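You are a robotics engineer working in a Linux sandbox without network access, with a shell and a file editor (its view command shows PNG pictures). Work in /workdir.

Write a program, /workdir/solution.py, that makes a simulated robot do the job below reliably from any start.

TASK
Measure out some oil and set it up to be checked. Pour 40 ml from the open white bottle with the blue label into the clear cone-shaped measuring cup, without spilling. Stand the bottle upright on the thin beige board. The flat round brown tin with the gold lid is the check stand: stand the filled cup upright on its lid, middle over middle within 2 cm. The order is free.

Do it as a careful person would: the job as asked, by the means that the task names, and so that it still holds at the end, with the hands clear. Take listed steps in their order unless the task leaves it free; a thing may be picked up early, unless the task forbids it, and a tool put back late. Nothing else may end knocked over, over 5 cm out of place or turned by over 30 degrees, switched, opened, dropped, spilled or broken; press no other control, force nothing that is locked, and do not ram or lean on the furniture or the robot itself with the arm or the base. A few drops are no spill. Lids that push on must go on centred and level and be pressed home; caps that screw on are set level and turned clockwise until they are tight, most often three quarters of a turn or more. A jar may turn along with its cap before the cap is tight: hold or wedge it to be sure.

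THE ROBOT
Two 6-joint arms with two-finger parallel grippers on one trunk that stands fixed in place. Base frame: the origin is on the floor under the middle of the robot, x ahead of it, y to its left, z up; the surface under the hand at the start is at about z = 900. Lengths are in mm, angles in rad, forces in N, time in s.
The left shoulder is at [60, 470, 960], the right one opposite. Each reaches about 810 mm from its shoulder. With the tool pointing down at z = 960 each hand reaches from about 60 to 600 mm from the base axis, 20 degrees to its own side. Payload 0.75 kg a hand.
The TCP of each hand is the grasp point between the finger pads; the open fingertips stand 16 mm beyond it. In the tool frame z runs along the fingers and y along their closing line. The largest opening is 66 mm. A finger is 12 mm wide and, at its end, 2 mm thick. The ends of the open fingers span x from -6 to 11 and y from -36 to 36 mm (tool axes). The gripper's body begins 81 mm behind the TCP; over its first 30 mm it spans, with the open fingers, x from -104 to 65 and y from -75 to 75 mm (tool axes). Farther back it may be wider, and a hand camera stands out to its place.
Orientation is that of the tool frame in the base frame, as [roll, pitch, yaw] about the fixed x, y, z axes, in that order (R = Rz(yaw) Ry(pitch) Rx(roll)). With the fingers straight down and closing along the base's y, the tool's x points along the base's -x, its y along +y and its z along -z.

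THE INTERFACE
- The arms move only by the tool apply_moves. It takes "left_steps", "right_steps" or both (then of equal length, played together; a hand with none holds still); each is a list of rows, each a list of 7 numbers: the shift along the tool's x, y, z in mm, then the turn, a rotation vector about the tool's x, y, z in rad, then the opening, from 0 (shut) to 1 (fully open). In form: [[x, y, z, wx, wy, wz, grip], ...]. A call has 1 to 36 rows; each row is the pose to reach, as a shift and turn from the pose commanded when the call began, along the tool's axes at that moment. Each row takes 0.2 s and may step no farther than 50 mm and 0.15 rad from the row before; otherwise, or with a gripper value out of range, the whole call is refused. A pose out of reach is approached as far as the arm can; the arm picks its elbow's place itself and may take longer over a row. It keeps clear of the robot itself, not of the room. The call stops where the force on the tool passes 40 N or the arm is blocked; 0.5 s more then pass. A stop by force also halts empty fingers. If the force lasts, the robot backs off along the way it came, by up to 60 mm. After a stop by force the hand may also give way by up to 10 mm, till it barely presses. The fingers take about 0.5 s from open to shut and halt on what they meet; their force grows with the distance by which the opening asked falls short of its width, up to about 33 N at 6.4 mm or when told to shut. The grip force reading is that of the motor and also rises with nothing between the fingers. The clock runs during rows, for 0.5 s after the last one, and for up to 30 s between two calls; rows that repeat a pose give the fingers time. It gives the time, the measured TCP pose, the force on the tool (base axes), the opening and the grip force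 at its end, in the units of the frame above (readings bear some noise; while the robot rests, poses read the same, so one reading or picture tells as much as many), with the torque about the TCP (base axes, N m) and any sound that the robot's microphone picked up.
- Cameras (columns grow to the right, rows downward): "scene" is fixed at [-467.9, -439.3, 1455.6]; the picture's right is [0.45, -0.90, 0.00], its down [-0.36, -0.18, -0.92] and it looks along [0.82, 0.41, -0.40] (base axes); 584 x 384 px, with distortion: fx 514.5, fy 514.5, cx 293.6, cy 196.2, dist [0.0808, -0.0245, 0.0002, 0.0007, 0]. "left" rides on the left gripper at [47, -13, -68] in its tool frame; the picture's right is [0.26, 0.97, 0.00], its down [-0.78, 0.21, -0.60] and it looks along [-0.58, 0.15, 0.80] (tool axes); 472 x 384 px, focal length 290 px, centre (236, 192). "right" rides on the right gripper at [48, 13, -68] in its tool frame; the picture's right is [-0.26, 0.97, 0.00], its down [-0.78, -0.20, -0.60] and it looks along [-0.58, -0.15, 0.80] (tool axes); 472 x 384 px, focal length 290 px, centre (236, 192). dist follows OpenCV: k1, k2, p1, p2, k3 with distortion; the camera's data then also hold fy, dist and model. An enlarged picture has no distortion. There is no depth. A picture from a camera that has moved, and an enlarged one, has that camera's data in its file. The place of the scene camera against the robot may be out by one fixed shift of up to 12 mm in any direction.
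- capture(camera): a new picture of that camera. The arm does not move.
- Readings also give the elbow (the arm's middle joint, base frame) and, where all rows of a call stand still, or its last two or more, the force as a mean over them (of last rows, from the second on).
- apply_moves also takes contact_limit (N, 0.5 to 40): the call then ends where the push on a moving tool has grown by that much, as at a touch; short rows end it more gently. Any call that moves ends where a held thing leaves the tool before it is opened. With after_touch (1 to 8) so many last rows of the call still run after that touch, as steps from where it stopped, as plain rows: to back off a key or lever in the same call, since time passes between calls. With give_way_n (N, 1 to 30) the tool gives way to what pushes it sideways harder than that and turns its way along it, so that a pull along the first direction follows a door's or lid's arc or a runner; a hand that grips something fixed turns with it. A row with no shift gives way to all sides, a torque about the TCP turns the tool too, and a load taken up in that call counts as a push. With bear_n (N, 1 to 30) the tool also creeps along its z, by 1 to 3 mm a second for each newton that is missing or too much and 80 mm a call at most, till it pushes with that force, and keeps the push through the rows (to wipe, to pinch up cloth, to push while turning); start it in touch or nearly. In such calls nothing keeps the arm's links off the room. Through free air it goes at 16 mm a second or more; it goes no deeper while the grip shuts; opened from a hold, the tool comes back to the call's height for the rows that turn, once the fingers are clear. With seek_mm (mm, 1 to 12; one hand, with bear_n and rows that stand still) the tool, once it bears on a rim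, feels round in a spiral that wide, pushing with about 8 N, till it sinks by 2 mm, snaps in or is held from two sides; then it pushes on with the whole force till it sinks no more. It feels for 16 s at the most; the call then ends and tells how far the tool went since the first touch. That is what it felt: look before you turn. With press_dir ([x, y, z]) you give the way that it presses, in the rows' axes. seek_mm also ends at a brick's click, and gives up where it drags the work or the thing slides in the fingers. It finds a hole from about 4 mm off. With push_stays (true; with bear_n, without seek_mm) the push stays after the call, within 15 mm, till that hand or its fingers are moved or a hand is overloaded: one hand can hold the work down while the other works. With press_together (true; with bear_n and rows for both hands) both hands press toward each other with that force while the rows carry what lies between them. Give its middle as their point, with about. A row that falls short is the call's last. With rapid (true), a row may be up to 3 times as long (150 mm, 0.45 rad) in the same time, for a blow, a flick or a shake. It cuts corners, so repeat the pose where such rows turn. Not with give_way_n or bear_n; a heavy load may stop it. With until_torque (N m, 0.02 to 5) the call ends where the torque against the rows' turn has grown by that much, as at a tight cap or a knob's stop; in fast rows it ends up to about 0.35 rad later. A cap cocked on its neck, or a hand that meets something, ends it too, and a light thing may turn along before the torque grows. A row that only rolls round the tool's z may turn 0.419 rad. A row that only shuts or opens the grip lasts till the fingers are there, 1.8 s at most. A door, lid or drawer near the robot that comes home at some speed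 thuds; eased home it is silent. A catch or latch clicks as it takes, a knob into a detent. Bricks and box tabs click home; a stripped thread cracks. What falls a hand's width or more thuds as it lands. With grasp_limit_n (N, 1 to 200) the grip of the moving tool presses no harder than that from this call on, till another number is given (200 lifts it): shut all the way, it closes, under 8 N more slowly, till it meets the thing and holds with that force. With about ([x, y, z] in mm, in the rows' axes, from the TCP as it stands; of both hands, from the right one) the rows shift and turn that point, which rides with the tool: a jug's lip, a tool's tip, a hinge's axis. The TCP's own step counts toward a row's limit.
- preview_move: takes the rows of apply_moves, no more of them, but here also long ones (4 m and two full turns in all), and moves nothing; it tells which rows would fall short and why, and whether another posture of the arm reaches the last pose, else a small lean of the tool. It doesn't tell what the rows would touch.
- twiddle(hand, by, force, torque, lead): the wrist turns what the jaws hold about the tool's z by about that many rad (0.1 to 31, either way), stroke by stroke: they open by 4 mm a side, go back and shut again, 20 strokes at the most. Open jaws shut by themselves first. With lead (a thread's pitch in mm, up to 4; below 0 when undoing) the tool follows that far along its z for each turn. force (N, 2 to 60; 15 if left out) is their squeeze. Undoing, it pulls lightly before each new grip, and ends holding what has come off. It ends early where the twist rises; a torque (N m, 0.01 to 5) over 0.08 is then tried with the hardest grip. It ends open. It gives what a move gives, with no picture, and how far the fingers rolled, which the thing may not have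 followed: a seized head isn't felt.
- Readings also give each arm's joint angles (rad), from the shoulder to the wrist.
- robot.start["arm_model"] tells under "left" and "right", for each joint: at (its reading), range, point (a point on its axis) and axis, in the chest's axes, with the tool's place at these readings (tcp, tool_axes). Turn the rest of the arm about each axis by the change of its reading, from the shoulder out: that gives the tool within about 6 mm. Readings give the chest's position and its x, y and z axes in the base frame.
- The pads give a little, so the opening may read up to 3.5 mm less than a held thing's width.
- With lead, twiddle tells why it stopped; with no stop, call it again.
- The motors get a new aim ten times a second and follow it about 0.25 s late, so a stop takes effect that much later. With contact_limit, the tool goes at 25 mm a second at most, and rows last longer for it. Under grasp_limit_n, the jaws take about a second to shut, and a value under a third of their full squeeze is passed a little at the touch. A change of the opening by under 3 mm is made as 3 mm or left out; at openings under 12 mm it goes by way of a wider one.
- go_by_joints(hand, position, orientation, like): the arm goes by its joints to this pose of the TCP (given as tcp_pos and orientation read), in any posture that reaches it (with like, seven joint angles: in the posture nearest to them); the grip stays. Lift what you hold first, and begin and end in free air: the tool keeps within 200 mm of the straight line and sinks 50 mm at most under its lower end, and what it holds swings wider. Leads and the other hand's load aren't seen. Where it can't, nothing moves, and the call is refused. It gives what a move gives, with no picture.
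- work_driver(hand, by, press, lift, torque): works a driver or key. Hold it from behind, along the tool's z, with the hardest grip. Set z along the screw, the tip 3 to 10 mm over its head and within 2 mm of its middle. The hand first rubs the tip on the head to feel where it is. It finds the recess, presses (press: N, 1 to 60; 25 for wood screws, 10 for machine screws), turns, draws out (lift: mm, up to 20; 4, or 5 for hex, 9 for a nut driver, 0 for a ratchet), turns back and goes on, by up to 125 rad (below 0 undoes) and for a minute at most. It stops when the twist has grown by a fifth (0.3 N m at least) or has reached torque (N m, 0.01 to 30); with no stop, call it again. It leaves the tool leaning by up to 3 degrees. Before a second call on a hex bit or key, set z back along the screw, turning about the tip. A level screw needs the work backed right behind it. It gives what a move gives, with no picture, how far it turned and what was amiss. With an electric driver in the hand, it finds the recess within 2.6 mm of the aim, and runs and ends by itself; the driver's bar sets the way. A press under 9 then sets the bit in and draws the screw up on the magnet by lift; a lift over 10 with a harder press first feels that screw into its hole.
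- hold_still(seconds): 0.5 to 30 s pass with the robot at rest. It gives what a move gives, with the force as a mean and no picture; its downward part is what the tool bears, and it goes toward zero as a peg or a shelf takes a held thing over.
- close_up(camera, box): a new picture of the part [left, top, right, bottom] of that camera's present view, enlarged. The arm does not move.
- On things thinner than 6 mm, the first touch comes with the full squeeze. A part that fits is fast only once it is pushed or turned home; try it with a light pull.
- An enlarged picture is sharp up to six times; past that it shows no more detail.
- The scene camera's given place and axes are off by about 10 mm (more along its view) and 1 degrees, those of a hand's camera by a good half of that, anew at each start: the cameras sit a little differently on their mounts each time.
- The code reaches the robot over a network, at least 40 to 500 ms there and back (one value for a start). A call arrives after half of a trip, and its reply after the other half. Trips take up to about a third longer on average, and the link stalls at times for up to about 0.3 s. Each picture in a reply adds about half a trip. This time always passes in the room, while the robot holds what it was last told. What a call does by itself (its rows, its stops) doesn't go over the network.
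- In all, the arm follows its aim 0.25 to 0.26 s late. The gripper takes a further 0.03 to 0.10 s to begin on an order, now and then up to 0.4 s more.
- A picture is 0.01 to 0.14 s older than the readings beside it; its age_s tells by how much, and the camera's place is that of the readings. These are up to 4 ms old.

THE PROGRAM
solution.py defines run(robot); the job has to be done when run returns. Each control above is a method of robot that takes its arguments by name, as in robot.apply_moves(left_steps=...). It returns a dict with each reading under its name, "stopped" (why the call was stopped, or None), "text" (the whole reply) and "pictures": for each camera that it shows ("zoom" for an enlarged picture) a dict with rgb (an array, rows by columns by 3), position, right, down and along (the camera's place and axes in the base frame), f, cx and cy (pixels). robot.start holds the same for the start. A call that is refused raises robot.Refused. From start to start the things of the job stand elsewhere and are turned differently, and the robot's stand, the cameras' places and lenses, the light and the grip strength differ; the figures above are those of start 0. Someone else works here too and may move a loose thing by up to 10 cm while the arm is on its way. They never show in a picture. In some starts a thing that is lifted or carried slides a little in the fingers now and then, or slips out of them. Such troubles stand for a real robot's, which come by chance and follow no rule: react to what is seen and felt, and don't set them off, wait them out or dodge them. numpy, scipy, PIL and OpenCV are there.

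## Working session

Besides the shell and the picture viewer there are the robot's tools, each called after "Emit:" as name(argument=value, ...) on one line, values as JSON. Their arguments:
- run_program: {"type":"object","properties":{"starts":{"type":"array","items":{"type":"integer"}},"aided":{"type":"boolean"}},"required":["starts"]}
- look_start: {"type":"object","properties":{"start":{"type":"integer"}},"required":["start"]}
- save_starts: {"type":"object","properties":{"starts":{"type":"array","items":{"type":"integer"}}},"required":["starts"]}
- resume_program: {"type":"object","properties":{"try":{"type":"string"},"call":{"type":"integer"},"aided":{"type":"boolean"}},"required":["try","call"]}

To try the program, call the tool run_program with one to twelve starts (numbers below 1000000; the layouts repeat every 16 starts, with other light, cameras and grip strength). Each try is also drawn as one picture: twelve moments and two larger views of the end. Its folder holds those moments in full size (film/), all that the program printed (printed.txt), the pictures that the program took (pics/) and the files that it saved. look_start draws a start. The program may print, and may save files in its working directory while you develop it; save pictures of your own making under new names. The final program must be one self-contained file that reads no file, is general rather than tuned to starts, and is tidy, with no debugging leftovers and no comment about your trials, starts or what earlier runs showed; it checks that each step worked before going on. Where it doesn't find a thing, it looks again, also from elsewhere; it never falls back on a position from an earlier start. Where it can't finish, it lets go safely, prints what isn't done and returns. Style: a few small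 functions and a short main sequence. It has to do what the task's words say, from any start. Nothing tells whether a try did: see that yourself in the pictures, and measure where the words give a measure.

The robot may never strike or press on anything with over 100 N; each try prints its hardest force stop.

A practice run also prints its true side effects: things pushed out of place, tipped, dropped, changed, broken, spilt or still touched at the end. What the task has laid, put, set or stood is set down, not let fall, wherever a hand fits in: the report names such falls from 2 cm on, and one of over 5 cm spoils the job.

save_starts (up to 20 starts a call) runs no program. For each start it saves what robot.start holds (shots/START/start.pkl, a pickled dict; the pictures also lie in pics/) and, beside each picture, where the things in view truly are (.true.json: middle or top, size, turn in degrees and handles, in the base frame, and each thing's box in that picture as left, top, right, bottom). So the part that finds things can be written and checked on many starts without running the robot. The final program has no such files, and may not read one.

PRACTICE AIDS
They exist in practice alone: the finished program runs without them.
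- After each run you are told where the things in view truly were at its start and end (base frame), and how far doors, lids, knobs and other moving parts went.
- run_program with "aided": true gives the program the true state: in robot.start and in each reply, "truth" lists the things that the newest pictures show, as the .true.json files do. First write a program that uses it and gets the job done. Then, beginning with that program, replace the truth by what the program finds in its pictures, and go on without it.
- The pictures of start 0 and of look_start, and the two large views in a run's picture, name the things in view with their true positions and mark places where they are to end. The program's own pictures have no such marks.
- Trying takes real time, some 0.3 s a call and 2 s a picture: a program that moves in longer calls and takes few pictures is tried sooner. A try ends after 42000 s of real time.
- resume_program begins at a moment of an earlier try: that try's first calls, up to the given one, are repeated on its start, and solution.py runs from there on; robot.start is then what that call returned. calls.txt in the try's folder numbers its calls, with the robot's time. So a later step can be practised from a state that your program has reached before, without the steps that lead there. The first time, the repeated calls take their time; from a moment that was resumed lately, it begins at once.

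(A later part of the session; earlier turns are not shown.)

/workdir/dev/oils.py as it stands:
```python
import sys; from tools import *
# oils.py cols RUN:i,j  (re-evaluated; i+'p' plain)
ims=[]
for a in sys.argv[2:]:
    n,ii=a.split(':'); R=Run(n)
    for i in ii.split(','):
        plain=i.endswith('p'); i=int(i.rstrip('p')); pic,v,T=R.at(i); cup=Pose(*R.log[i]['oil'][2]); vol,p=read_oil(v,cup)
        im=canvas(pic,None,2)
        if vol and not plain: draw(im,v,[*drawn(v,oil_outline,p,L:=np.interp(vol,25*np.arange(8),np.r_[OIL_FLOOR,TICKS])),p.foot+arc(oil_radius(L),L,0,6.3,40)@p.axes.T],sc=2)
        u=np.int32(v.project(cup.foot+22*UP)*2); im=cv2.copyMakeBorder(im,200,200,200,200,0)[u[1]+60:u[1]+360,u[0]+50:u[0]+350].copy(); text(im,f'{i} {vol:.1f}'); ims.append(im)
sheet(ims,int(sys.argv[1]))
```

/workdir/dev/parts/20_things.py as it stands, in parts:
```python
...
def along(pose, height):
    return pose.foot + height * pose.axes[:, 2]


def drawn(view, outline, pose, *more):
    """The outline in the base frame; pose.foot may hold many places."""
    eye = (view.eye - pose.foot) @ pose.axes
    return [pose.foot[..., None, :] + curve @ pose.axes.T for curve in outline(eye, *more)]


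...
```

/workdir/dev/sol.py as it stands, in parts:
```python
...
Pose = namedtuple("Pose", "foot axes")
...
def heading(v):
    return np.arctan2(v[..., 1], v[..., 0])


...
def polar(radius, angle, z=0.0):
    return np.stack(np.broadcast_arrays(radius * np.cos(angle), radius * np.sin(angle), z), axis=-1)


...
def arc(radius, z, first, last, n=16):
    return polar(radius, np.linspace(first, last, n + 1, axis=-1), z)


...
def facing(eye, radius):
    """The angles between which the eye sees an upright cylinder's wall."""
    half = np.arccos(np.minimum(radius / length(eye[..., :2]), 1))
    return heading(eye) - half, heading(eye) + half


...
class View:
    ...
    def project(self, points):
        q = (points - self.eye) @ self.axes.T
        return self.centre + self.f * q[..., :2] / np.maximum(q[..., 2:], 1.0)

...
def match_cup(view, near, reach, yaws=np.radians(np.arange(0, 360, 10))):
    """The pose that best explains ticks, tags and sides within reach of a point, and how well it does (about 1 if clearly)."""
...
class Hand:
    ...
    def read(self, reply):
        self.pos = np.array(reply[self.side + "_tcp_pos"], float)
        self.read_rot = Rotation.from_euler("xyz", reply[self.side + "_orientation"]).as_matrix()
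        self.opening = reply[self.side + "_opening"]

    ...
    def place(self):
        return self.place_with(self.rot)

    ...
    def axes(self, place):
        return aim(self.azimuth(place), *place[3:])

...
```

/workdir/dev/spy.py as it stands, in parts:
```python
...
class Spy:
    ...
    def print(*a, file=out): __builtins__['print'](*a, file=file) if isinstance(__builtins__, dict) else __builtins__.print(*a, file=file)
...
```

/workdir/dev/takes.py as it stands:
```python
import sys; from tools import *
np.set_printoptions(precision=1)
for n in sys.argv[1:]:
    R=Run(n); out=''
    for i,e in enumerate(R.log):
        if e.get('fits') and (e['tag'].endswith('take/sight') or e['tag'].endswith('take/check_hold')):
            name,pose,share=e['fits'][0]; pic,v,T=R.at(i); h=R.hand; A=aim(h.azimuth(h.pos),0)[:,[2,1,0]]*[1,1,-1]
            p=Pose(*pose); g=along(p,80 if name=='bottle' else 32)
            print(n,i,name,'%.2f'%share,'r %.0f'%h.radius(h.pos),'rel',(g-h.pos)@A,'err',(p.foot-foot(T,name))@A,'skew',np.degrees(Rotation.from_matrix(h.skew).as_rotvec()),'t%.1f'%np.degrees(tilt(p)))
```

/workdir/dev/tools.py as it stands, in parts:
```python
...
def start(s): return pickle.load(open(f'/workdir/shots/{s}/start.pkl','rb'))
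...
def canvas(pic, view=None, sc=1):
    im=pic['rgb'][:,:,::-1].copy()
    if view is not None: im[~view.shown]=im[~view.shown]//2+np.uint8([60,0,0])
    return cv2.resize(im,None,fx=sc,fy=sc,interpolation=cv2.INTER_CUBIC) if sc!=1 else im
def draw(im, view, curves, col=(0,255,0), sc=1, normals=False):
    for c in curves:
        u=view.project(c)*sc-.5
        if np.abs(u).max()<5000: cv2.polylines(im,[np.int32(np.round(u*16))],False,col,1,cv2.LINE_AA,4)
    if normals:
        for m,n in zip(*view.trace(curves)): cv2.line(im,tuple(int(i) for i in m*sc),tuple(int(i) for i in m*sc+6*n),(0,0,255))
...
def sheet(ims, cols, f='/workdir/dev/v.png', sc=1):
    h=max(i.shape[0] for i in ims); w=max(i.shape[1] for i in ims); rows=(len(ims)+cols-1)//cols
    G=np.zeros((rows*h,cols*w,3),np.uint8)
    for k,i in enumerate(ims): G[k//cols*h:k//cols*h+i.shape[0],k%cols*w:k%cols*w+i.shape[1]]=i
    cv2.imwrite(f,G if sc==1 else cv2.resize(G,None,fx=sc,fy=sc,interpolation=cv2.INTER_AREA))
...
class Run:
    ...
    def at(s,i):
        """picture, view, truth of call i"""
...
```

```bash
cd /workdir/dev; cat > flow.py <<'E'
import sys; from tools import *
for n in sys.argv[1:]:
    R=Run(n); rows=[]; told=None
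    for i,e in enumerate(R.log):
        r=e['r']
        if 'right_joint angles' in r: q=np.degrees(r['right_joint angles']); t=r['t']; z=r['right_tcp_pos'][2]; R.H['right'].read(r); roll=np.degrees(R.H['right'].place[4])
        if 'told' in e and 'right_steps' in e['kw']: told=np.degrees(e['told'][4])
        if 'oil' in e: rows.append((i,t,told,roll,q[6],e['oil'][0]))
    k=[j for j,r in enumerate(rows) if r[-1]>0][0]; A=np.array(rows[k-2:]); np.set_printoptions(precision=2,linewidth=220,formatter={'float':'{:6.2f}'.format})
    print(n,'dt %.2f'%np.median(np.diff(A[:,1]))); print(' told',-A[:,2]); print(' roll',-A[:,3]); print(' vol ',A[:,5])
E
python flow.py 020_start13 020_start2 020_start3 020_start7 019_start1; python - <<'E'
from tools import *
P=np.array([[*start(s)['left_tcp_pos'],*start(s)['right_tcp_pos']] for s in range(48)]); print(P.min(0),P.max(0))
ims=[]
for n in ('020_start13','020_start2','020_start3','020_start7'):
    R=Run(n); i=[i for i,e in enumerate(R.log) if e['tag'].endswith('take/find/sight') and e['fits'][0][0]=='bottle'][-1]
    pic,v,T=R.at(i); p=Pose(*R.log[i]['fits'][0][1]); im=canvas(pic,None,2)
    eye=(v.eye-p.foot)@p.axes; a,b=facing(eye,30)
    draw(im,v,[p.foot+arc(30,z,a,a+.8)@p.axes.T for z in (0,-4)]+drawn(v,neck_outline,p),sc=2); u=np.int32(v.project(along(p,80))*2)
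    ims.append(im[:,max(u[0]-180,0):u[0]+180])
sheet(ims,4)
E
```

```text
020_start13 dt 1.40
 told [ 83.07  84.07  85.07  84.72  85.23  86.23  86.85  86.25  85.35  85.06  85.49  85.66  85.59  85.75  85.90  86.16  80.16]
 roll [ 82.90  83.97  84.78  84.76  85.01  86.17  86.96  86.63  85.48  85.44  85.44  85.49  85.49  85.73  86.17  86.17  80.21]
 vol  [  0.00   0.00   8.00  12.57  14.83  18.93  25.98  32.16  34.99  34.74  35.54  36.84  37.27  37.75  37.62  44.12  44.49]
020_start2 dt 1.20
 told [ 92.85  93.85  94.85  94.27  95.07  95.87  95.63  95.42  96.09  95.93  96.35  96.26  90.26]
 roll [ 92.63  93.41  94.23  94.50  94.90  95.60  95.24  95.12  95.72  95.72  96.12  96.13  89.98]
 vol  [  0.00   0.00   8.93  12.35  15.73  22.47  27.47  28.54  31.88  32.64  34.73  38.87  44.14]
020_start3 dt 1.80
 told [ 87.27  88.27  89.27  88.88  89.88  90.67  89.47  90.47  91.46  91.50  85.50]
 roll [ 86.80  87.79  88.62  88.49  89.49  90.08  88.99  89.89  90.88  90.87  85.54]
 vol  [  0.00   0.00   8.19  10.00  13.41  23.64  22.35  23.74  27.65  33.95  40.12]
020_start7 dt 1.30
 told [ 85.90  86.90  87.90  87.60  88.60  89.60  90.27  91.16  89.94  89.01  89.34  89.46  83.46]
 roll [ 85.50  86.75  87.53  87.62  88.33  89.27  90.02  90.73  90.10  88.94  88.89  88.89  83.64]
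 vol  [  0.00   0.00   7.80   8.60   9.21  13.10  16.14  25.75  32.07  33.04  34.43  40.01  40.74]
019_start1 dt 1.70
 told [ 81.95  82.95  83.95  77.95  82.95  83.95  84.95  85.95  85.44  86.11  86.10  85.83  85.67  79.67]
 roll [ 81.54  82.55  83.68  77.89  82.21  83.50  84.44  85.42  85.25  85.68  85.66  85.66  85.65  79.75]
 vol  [  0.00   0.00  62.13  12.62  12.23   8.73  10.71  19.32  22.43  26.84  30.90  33.66  37.07  39.78]
[ 255.6  104.7 1157.8  217.4 -688.9 1158.4] [ 301.1  470.7 1182.3  313.9 -119.4 1183. ]
```

View /workdir/dev/v.png

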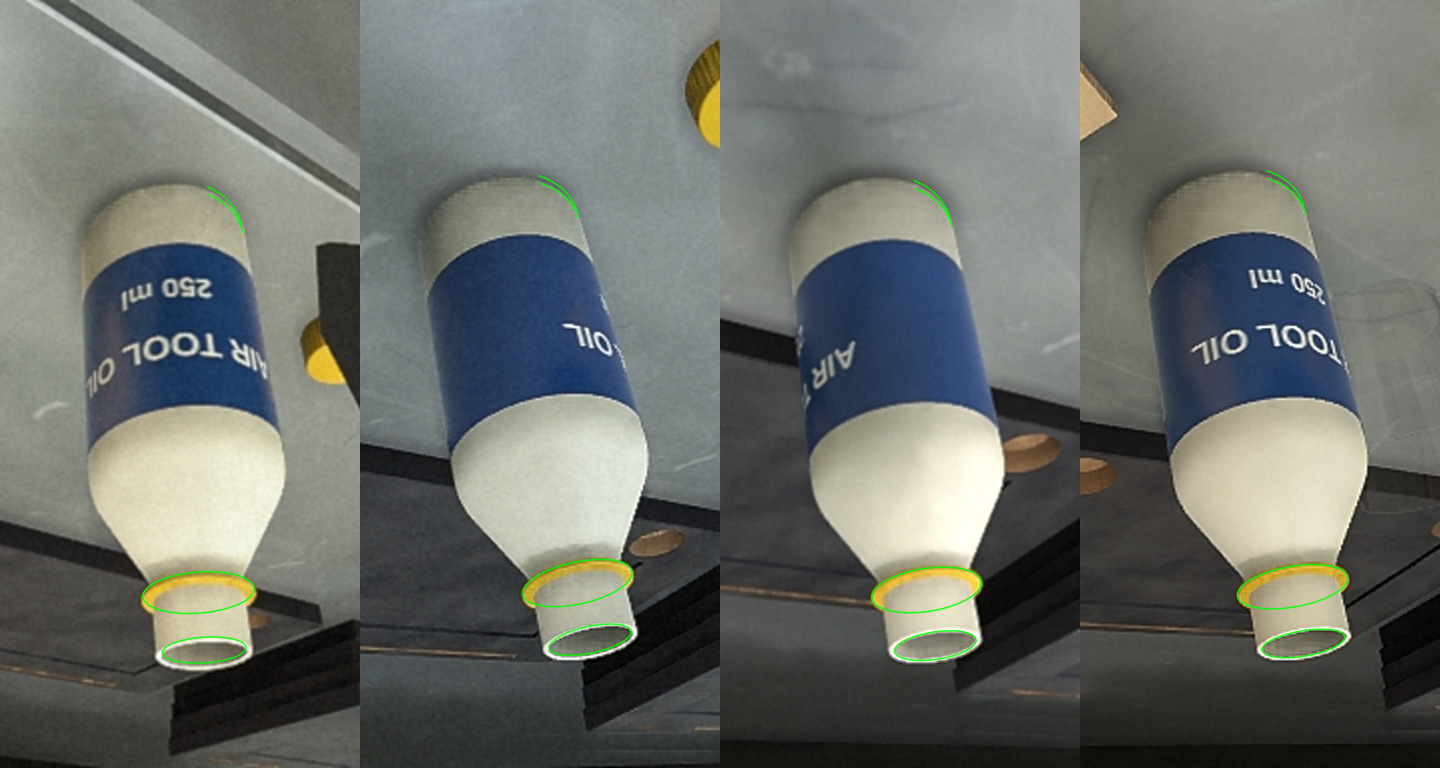

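```bash
cd /workdir/dev; sed -i 's/u\[1\]+60:u\[1\]+360,u\[0\]+50:u\[0\]+350/u[1]+50:u[1]+300,u[0]+75:u[0]+325/' oils.py; python oils.py 6 020_start13:142p,146p,154p,156p,158p,161p 020_start7:145p,147p,149p,151p,154p,154 020_start2:151p,153p,155p,157p,160p,160
```

```text
(no output)
```

View /workdir/dev/v.png

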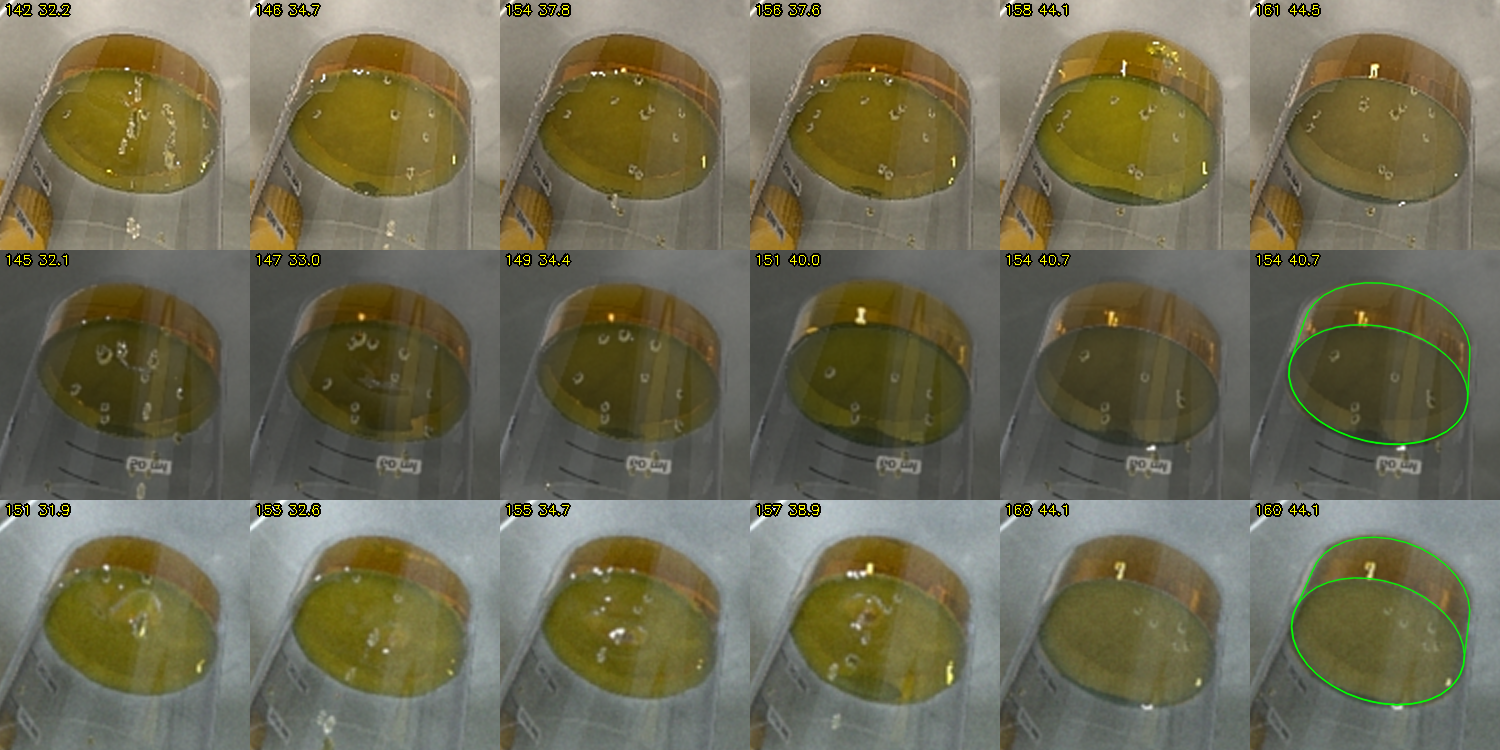

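```bash
cd /workdir/dev; for r in 019_start1 020_start13 020_start2 020_start3 020_start7; do grep MISS ../runs/$r/detail.txt | sed -E 's/ +/ /g; s/^ ?([0-9]+) [0-9.]+ MISS/\1/' | tr '\n' ';'; echo; done; python takes.py 020_start13 020_start2 | cut -c11-75; python - <<'E'
from tools import *
for n in ('020_start13','020_start2','020_start3','020_start7'):
    R=Run(n); ii=[i for i,e in enumerate(R.log) if 'oil' in e and not e['oil'][0]]
    sc=[R.log[i]['fits'][0][2] for i in ii]; fa=[]
    for i in ii[::14]:
        pic,v,T=R.at(i); cup=Pose(*R.log[i]['oil'][2])
        for a in range(6): fa.append(match_cup(v,cup.foot+polar(35,a),8,heading(cup.axes.T[:1]))[1])
    print(n,'true',np.percentile(sc,[0,25,50,100]),'moved',np.sort(fa)[-4:],'sight',[round(e['fits'][0][2],2) for e in R.log if e['tag'].endswith('pour/sight')])
E
```

```text
162 bottle [ 9. -22.9] true [ 10. -20.] gap 28;175 bottle [-8.6 4.3] true [-6. -3.] gap 0;189 bottle [0.4 5.6] true [ 6. -4.] gap 0;194 bottle [0. 4.9] true [ 3. -3.] gap 0;224 cup [-17.5 -18.9] true [-11. -11.] gap 27;241 cup [1.2 9.2] true [ 1. 14.] gap 0;260 cup [ 0.1 -3.8] true [ 1. -2.] gap 0;265 cup [-0.1 -3.9] true [ 1. -3.] gap 0;
173 bottle [ 19. -26.] true [ 20. -17.] gap 28;187 bottle [-10.6 13.5] true [-7. 5.] gap 0;202 bottle [6.1 0.9] true [ 9. -8.] gap 0;207 bottle [ 7.8 -2.3] true [ 9. -8.] gap 0;244 cup [-0.6 -2.2] true [2. 3.] gap 24;260 cup [0. 8.6] true [ 1. 10.] gap 0;279 cup [ 0.2 -4.2] true [ 2. -3.] gap 0;284 cup [ 1. -4.4] true [ 2. -3.] gap 0;
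172 bottle [ 1.2 40.3] true [ 7. 25.] gap 24;189 bottle [-10.9 -11.4] true [ -6. -20.] gap 0;208 bottle [8.2 0.5] true [11. -6.] gap 0;226 bottle [-4.9 1. ] true [-1. -7.] gap 0;231 bottle [-4.6 0.6] true [-1. -7.] gap 0;268 cup [-7.1 -2.8] true [-4. -1.] gap 27;285 cup [ 1.1 -2.6] true [5. 3.] gap 0;290 cup [3.6 2.7] true [6. 4.] gap 0;
161 bottle [14.6 0.4] true [16. -5.] gap 27;177 bottle [-4.9 -5.5] true [ -4. -11.] gap 0;182 bottle [-5.3 -5.6] true [ -3. -11.] gap 0;225 cup [-7.1 -3.8] true [-5. -3.] gap 29;242 cup [-2.2 6.7] true [-2. 9.] gap 0;247 cup [-2.4 7.5] true [-2. 8.] gap 0;
166 bottle [ 3.9 -0.5] true [5. 4.] gap 31;183 bottle [-6.8 8.8] true [-3. -1.] gap 0;199 bottle [2.9 2.6] true [ 7. -6.] gap 0;205 bottle [ 4.4 -0.4] true [ 7. -6.] gap 0;242 cup [ 0.1 -5.8] true [5. 4.] gap 30;259 cup [ 0.9 15.5] true [ 1. 15.] gap 0;279 cup [-0.3 -6.6] true [ 0. -6.] gap 0;284 cup [-0.6 -6.7] true [ 0. -6.] gap 0;
3 19 bottle 0.83 r 231 rel [103.7 -28.6 -32.6] err [ -6.3 -16.9  
3 21 bottle 0.91 r 263 rel [ 73.6  -1.9 -15.7] err [ -4.6 -28.   
3 23 bottle 0.83 r 290 rel [ 48.1   1.5 -16.9] err [ -3.2 -28.6  
3 25 bottle 0.80 r 306 rel [42.2 -3.8 -9.5] err [  3.2 -31.1  11.
3 28 bottle 0.77 r 334 rel [ 13.5   1.7 -11.8] err [  0.7 -24.1  
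3 34 bottle 0.71 r 352 rel [-5.1 -0.1 -6.6] err [ -1.8 -16.5   9.
3 220 cup 0.85 r 460 rel [114.7  -3.4 -37.2] err [ 2.8 -4.5 -3.7]
3 223 cup 0.72 r 508 rel [ 65.9   1.8 -18.6] err [ 0.4 -3.3 -2.7]
3 225 cup 0.65 r 530 rel [ 43.3   2.6 -14.8] err [-0.3 -2.5 -2.5]
3 227 cup 0.65 r 545 rel [ 27.    2.9 -10.3] err [-1.7 -1.8 -1.4]
3 231 cup 0.65 r 559 rel [12.2  1.2 -5. ] err [-2.1 -1.2 -0.9] sk
3 236 cup 0.57 r 576 rel [-5.2 -0.8 -2.9] err [-3.4 -0.3  1.6] sk
 19 bottle 0.62 r 379 rel [110.   31.8 -42.9] err [ 3.9 22.8 -4.5
 21 bottle 0.98 r 416 rel [ 76.3  -2.8 -17.2] err [ 8.5 20.8 -4. 
 23 bottle 0.95 r 445 rel [ 46.6  -3.3 -15.6] err [ 7.3 19.  -4.5
 25 bottle 0.95 r 461 rel [ 30.6  -1.3 -13. ] err [ 5.6 17.4 -5.1
 27 bottle 0.83 r 477 rel [14.8 -3.2 -9.7] err [ 4.6 16.2 -4.6] s
 32 bottle 0.80 r 494 rel [-1.5 -0.8 -5.1] err [ 6.5 10.1 -4.1] s
 244 cup 0.75 r 400 rel [113.4 -10.  -38.4] err [  6.4 -11.1  -6.
 247 cup 0.68 r 450 rel [ 60.9   4.4 -20.4] err [ 4.3 -7.3 -5.4] 
 250 cup 0.60 r 469 rel [ 42.5   2.  -16.6] err [ 3.7 -6.3 -6.3] 
 252 cup 0.60 r 483 rel [27.2  0.7 -9.9] err [ 3.  -4.9 -5.6] ske
 254 cup 0.55 r 499 rel [11.9  1.8 -7.7] err [ 3.3 -3.7 -6.9] ske
 260 cup 0.38 r 518 rel [-10.6  -0.1   2. ] err [-0.1 -2.4 -0.1] 
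020_start13 true [0.5  0.59 0.66 0.75] moved [0.34 0.39 0.42 0.45] sight [np.float64(1.03), np.float64(0.96)]
020_start2 true [0.47 0.52 0.55 0.61] moved [0.35 0.38 0.38 0.41] sight [np.float64(0.93), np.float64(0.9)]
020_start3 true [0.45 0.53 0.57 0.62] moved [0.45 0.46 0.46 0.46] sight [np.float64(0.97), np.float64(0.99)]
020_start7 true [0.79 0.82 0.83 0.87] moved [0.52 0.66 0.66 0.73] sight [np.float64(1.17), np.float64(1.23)]
```

```bash
cd /workdir; ls; wc -l dev/parts/*.py; cat dev/build.sh
```

```text
dev
pics
runs
shots
solution.py
start0
  156 dev/parts/10_vision.py
   87 dev/parts/20_things.py
  107 dev/parts/30_cup.py
  155 dev/parts/40_hand.py
  295 dev/parts/50_job.py
  800 total
#!/bin/bash
cd /workdir; cat dev/parts/*.py > dev/sol.py; cat dev/sol.py "$@" > solution.py
```

```bash
cd /workdir/dev/parts; cat 00*.py 10_vision.py 20_things.py
```

```text
"""Pour 40 ml of oil into the measuring cup, stand the bottle on the board and the cup on the tin.

The right hand handles the bottle. The left hand's camera watches the pour; then that hand carries the cup.
Things are found by matching their known shapes in the hands' pictures. Lengths are in mm, angles in rad.
"""
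from collections import namedtuple
from contextlib import suppress

import cv2
import numpy as np
from scipy.ndimage import maximum_filter
from scipy.optimize import least_squares
from scipy.spatial.transform import Rotation

BENCH = 900.0
UP = np.array([0.0, 0.0, 1.0])
FLAT = np.array([1.0, 1.0, 0.0])

Pose = namedtuple("Pose", "foot axes")


class Trouble(Exception):
    """A step did not work out."""


# ---------------------------------------------------------------- geometry

def turn(vector):
    return Rotation.from_rotvec(vector).as_matrix()


def length(v):
    return np.linalg.norm(v, axis=-1)


def unit(v):
    return v / length(v)[..., None]


def heading(v):
    return np.arctan2(v[..., 1], v[..., 0])


def tilt(pose):
    return np.arccos(np.clip(pose.axes[2, 2], -1, 1))


def polar(radius, angle, z=0.0):
    return np.stack(np.broadcast_arrays(radius * np.cos(angle), radius * np.sin(angle), z), axis=-1)


def line(a, b, n):
    return np.linspace(a, b, n + 1, axis=-2)


def arc(radius, z, first, last, n=16):
    return polar(radius, np.linspace(first, last, n + 1, axis=-1), z)


def grid(*axes):
    return np.stack(np.meshgrid(*axes, indexing="ij"), axis=-1).reshape(-1, len(axes)).astype(float)


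def steps(reach, step):
    return np.arange(-reach, reach + step / 2, step)


def facing(eye, radius):
    """The angles between which the eye sees an upright cylinder's wall."""
    half = np.arccos(np.minimum(radius / length(eye[..., :2]), 1))
    return heading(eye) - half, heading(eye) + half


# ---------------------------------------------------------------- pictures

class View:
    """A picture with its camera. What the fingers hide reads as NaN."""

    def __init__(self, picture, eye, axes, hidden=(), balance=1.0):
        self.eye, self.axes, self.f = eye, axes, picture["f"]
        self.centre = np.array([picture["cx"], picture["cy"]])
        self.rgb = rgb = cv2.GaussianBlur(np.float32(picture["rgb"] * balance), (0, 0), 0.7)
        mask = np.zeros(rgb.shape[:2], np.uint8)
        for polygon in hidden:
            cv2.fillPoly(mask, [np.int32(self.project(polygon))], 1)
        self.shown = cv2.dilate(mask, np.ones((5, 5), np.uint8)) == 0
        self.light = np.log(rgb.mean(axis=2) + 10)
        red, green, blue = np.log(np.moveaxis(rgb, 2, 0) + 25)
        self.warm, self.yellow = red - blue, green - blue

    def project(self, points):
        q = (points - self.eye) @ self.axes.T
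        return self.centre + self.f * q[..., :2] / np.maximum(q[..., 2:], 1.0)

    def scale(self, point):
        """Pixels to the mm at this point."""
        return self.f / max((point - self.eye) @ self.axes[2], 30.0)

    def sample(self, channel, pixels):
        image = np.where(self.shown, channel, np.nan).astype(np.float32)
        rows = np.float32(pixels - 0.5).reshape(-1, *pixels.shape[-2:])
        values = [cv2.remap(image, part, None, cv2.INTER_LINEAR, borderValue=np.nan)
                  for part in np.array_split(rows, 1 + len(rows) // 30000)]
        return np.concatenate(values).reshape(pixels.shape[:-1])

    def excess(self, channel, points):
        """The mean of the channel over the first half of the points, less that over the second half."""
        on, off = np.split(self.sample(channel, self.project(points)), 2, axis=-1)
        return np.nan_to_num(on - off).mean(axis=-1)

    def trace(self, curves):
        """Middles of the curves' segments in the picture, and their normals (to the left of the way)."""
        ends = [self.project(curve) for curve in curves]
        middle = np.concatenate([e[..., 1:, :] + e[..., :-1, :] for e in ends], axis=-2) / 2
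        way = unit(np.concatenate([np.diff(e, axis=-2) for e in ends], axis=-2) + 1e-9)
        return middle, way[..., ::-1] * [1, -1]

    def contrast(self, channels, curves, gap, strong):
        """From -1 to 1: how clearly each curve's channel is higher on its left, gap pixels to each side."""
        rises = []
        for channel, curve in zip(channels, curves):
            middle, normal = self.trace([curve])
            rises.append(self.sample(channel, middle + gap * normal) - self.sample(channel, middle - gap * normal))
        return np.clip(np.nan_to_num(np.concatenate(rises, axis=-1)) / strong, -1, 1).mean(axis=-1)

    def edges(self, channel, curve, reach):
        """The steepest rise across each segment of the curve, within reach: where it is, and how high."""
        middle, normal = self.trace([curve])
        offsets = steps(np.ceil(reach) + 1.5, 0.5)
        profile = self.sample(channel, middle[:, None] + normal[:, None] * offsets[:, None])
        rise = np.nan_to_num(profile[:, 6:] - profile[:, :-6])
        offsets, top = offsets[3:-3], rise.max(axis=1)
        near = np.abs(offsets - offsets[rise.argmax(axis=1), None]) <= 1.5
        crest = np.maximum(rise - 0.5 * top[:, None], 0) * near + 1e-9
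        return middle + normal * (crest @ offsets / crest.sum(axis=1))[:, None], top


def fit_edges(view, channels, outline, spread, strong, reach, close=1.5):
    """Bend the curves outline(x) onto edges that have their channel's higher value on the left.

    x starts at zero and is held there by spread. Returns x and the share of the outline in view that lies on an edge."""
    x = np.zeros(len(spread))
    for span in np.maximum(reach * np.array([1, 0.6, 0.3, 0.1]), 2):
        found = [view.edges(channel, curve, span) for channel, curve in zip(channels, outline(x))]
        edge, rise = map(np.concatenate, zip(*found))
        weight, normal = np.clip(rise / strong, 0, 1), view.trace(outline(x))[1]

        def misses(x):
            return ((view.trace(outline(x))[0] - edge) * normal).sum(axis=1)

        def residuals(x):
            return np.r_[weight * np.arcsinh(2 * misses(x)), x / spread]

        x = least_squares(residuals, x, x_scale=spread, max_nfev=10).x
    in_view = np.isfinite(view.sample(view.light, view.trace(outline(x))[0]))
    return x, np.mean((weight > 0.5) & (np.abs(misses(x)) < close)) / max(in_view.mean(), 0.6)


# ---------------------------------------------------------------- things with a coloured outline
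# An outline is given in the thing's own frame, for an eye at a given place, with the warmer colour on its left.

Shape = namedtuple("Shape", "name outline channels middle size step strong sure turns", defaults=[1])

MOUTH, RING = 154.0, 137.0
TOPS = {"tin": 28.0, "board": 6.0}
OIL_FLOOR, OIL_MARK = 1.0, 17.7


def drum(eye, radii, low, high, n, over_top):
    """An upright cone, anticlockwise; its upper edge is the far one (over_top) or the near one."""
    first, last = facing(eye, radii[0])
    foot, top = arc(radii[0], low, first, last), arc(radii[1], high, last, first + 2 * np.pi * over_top)
    return [foot, line(foot[..., -1, :], top[..., 0, :], n), top, line(top[..., -1, :], foot[..., 0, :], n)]


def label_outline(eye):
    return [curve[..., ::-1, :] for curve in drum(eye, (30.0, 30.0), 27.0, 90.5, 12, over_top=False)]


def neck_outline(eye):
    """The yellow ring under the neck, and the dark opening."""
    front = heading(eye)
    return [arc(16.05, RING, front, front + 2 * np.pi, 32), arc(11.6, MOUTH, front + 2 * np.pi, front, 32)]


def tin_outline(eye):
    return drum(eye, (50.0, 50.0), 0.0, TOPS["tin"], 7, over_top=True)


def board_outline(eye):
    corners = np.array([[70, -45, 0], [70, 45, 0], [-70, 45, 0], [-70, -45, 0]])
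    sides = [(line(a, b, 12), (a + b) / 2) for a, b in zip(corners, np.roll(corners, -1, axis=0))]
    return [side + TOPS["board"] * UP * ((eye - middle) @ middle < 0)[..., None, None] for side, middle in sides]


def oil_radius(z):
    return 25.9 + 0.072 * z


def oil_outline(eye, level=OIL_MARK):
    return drum(eye, (oil_radius(OIL_FLOOR), oil_radius(level)), OIL_FLOOR, level, 4, over_top=True)


BOTTLE = Shape("bottle", label_outline, ["warm"] * 4, middle=65, size=170, step=6, strong=0.2, sure=0.72)
NECK = Shape("neck", neck_outline, ["yellow", "light"], middle=MOUTH, size=100, step=2.5, strong=0.2, sure=0.6)
TIN = Shape("tin", tin_outline, ["warm"] * 4, middle=20, size=190, step=6, strong=0.3, sure=0.65)
BOARD = Shape("board", board_outline, ["warm"] * 4, middle=0, size=230, step=7, strong=0.18, sure=0.7, turns=18)
OIL = Shape("cup", oil_outline, ["yellow"] * 4, middle=15, size=130, step=4, strong=0.2, sure=0.6)


def along(pose, height):
    return pose.foot + height * pose.axes[:, 2]


def drawn(view, outline, pose, *more):
    """The outline in the base frame; pose.foot may hold many places."""
    eye = (view.eye - pose.foot) @ pose.axes
    return [pose.foot[..., None, :] + curve @ pose.axes.T for curve in outline(eye, *more)]


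def nudged(pose, x, middle):
    """The pose shifted by x[:3] and turned by x[3:6] about the thing's middle."""
    axes = turn(x[3:6]) @ pose.axes
    return Pose(pose.foot + x[:3] + middle * (pose.axes[:, 2] - axes[:, 2]), axes)


def match(view, shape, poses, lean=0.03):
    """The best of these poses, fitted to the picture's edges, and the share of its outline that is seen."""
    channels = [getattr(view, name) for name in shape.channels]
    scale = view.scale(along(poses[0], shape.middle).mean(axis=0))
    gap = 0.8 * shape.step * scale
    scores = np.array([view.contrast(channels, drawn(view, shape.outline, pose), gap, shape.strong) for pose in poses])
    which, where = np.unravel_index(scores.argmax(), scores.shape)
    pose = Pose(poses[which].foot[where], poses[which].axes)
    x, share = fit_edges(view, channels, lambda x: drawn(view, shape.outline, nudged(pose, x, shape.middle)),
                         np.array([15, 15, 15, lean, lean, 0.1]), shape.strong, 1.5 * gap, max(1.5, 0.9 * scale))
    return nudged(pose, x, shape.middle), share


def match_standing(view, shape, near, reach):
    """The same for a thing that stands upright within reach of a point."""
    feet = near + grid(steps(reach, shape.step), steps(reach, shape.step), [0])
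    return match(view, shape, [Pose(feet, turn(UP * np.pi * k / shape.turns)) for k in range(shape.turns)])cat: '00*.py': No such file or directory
```

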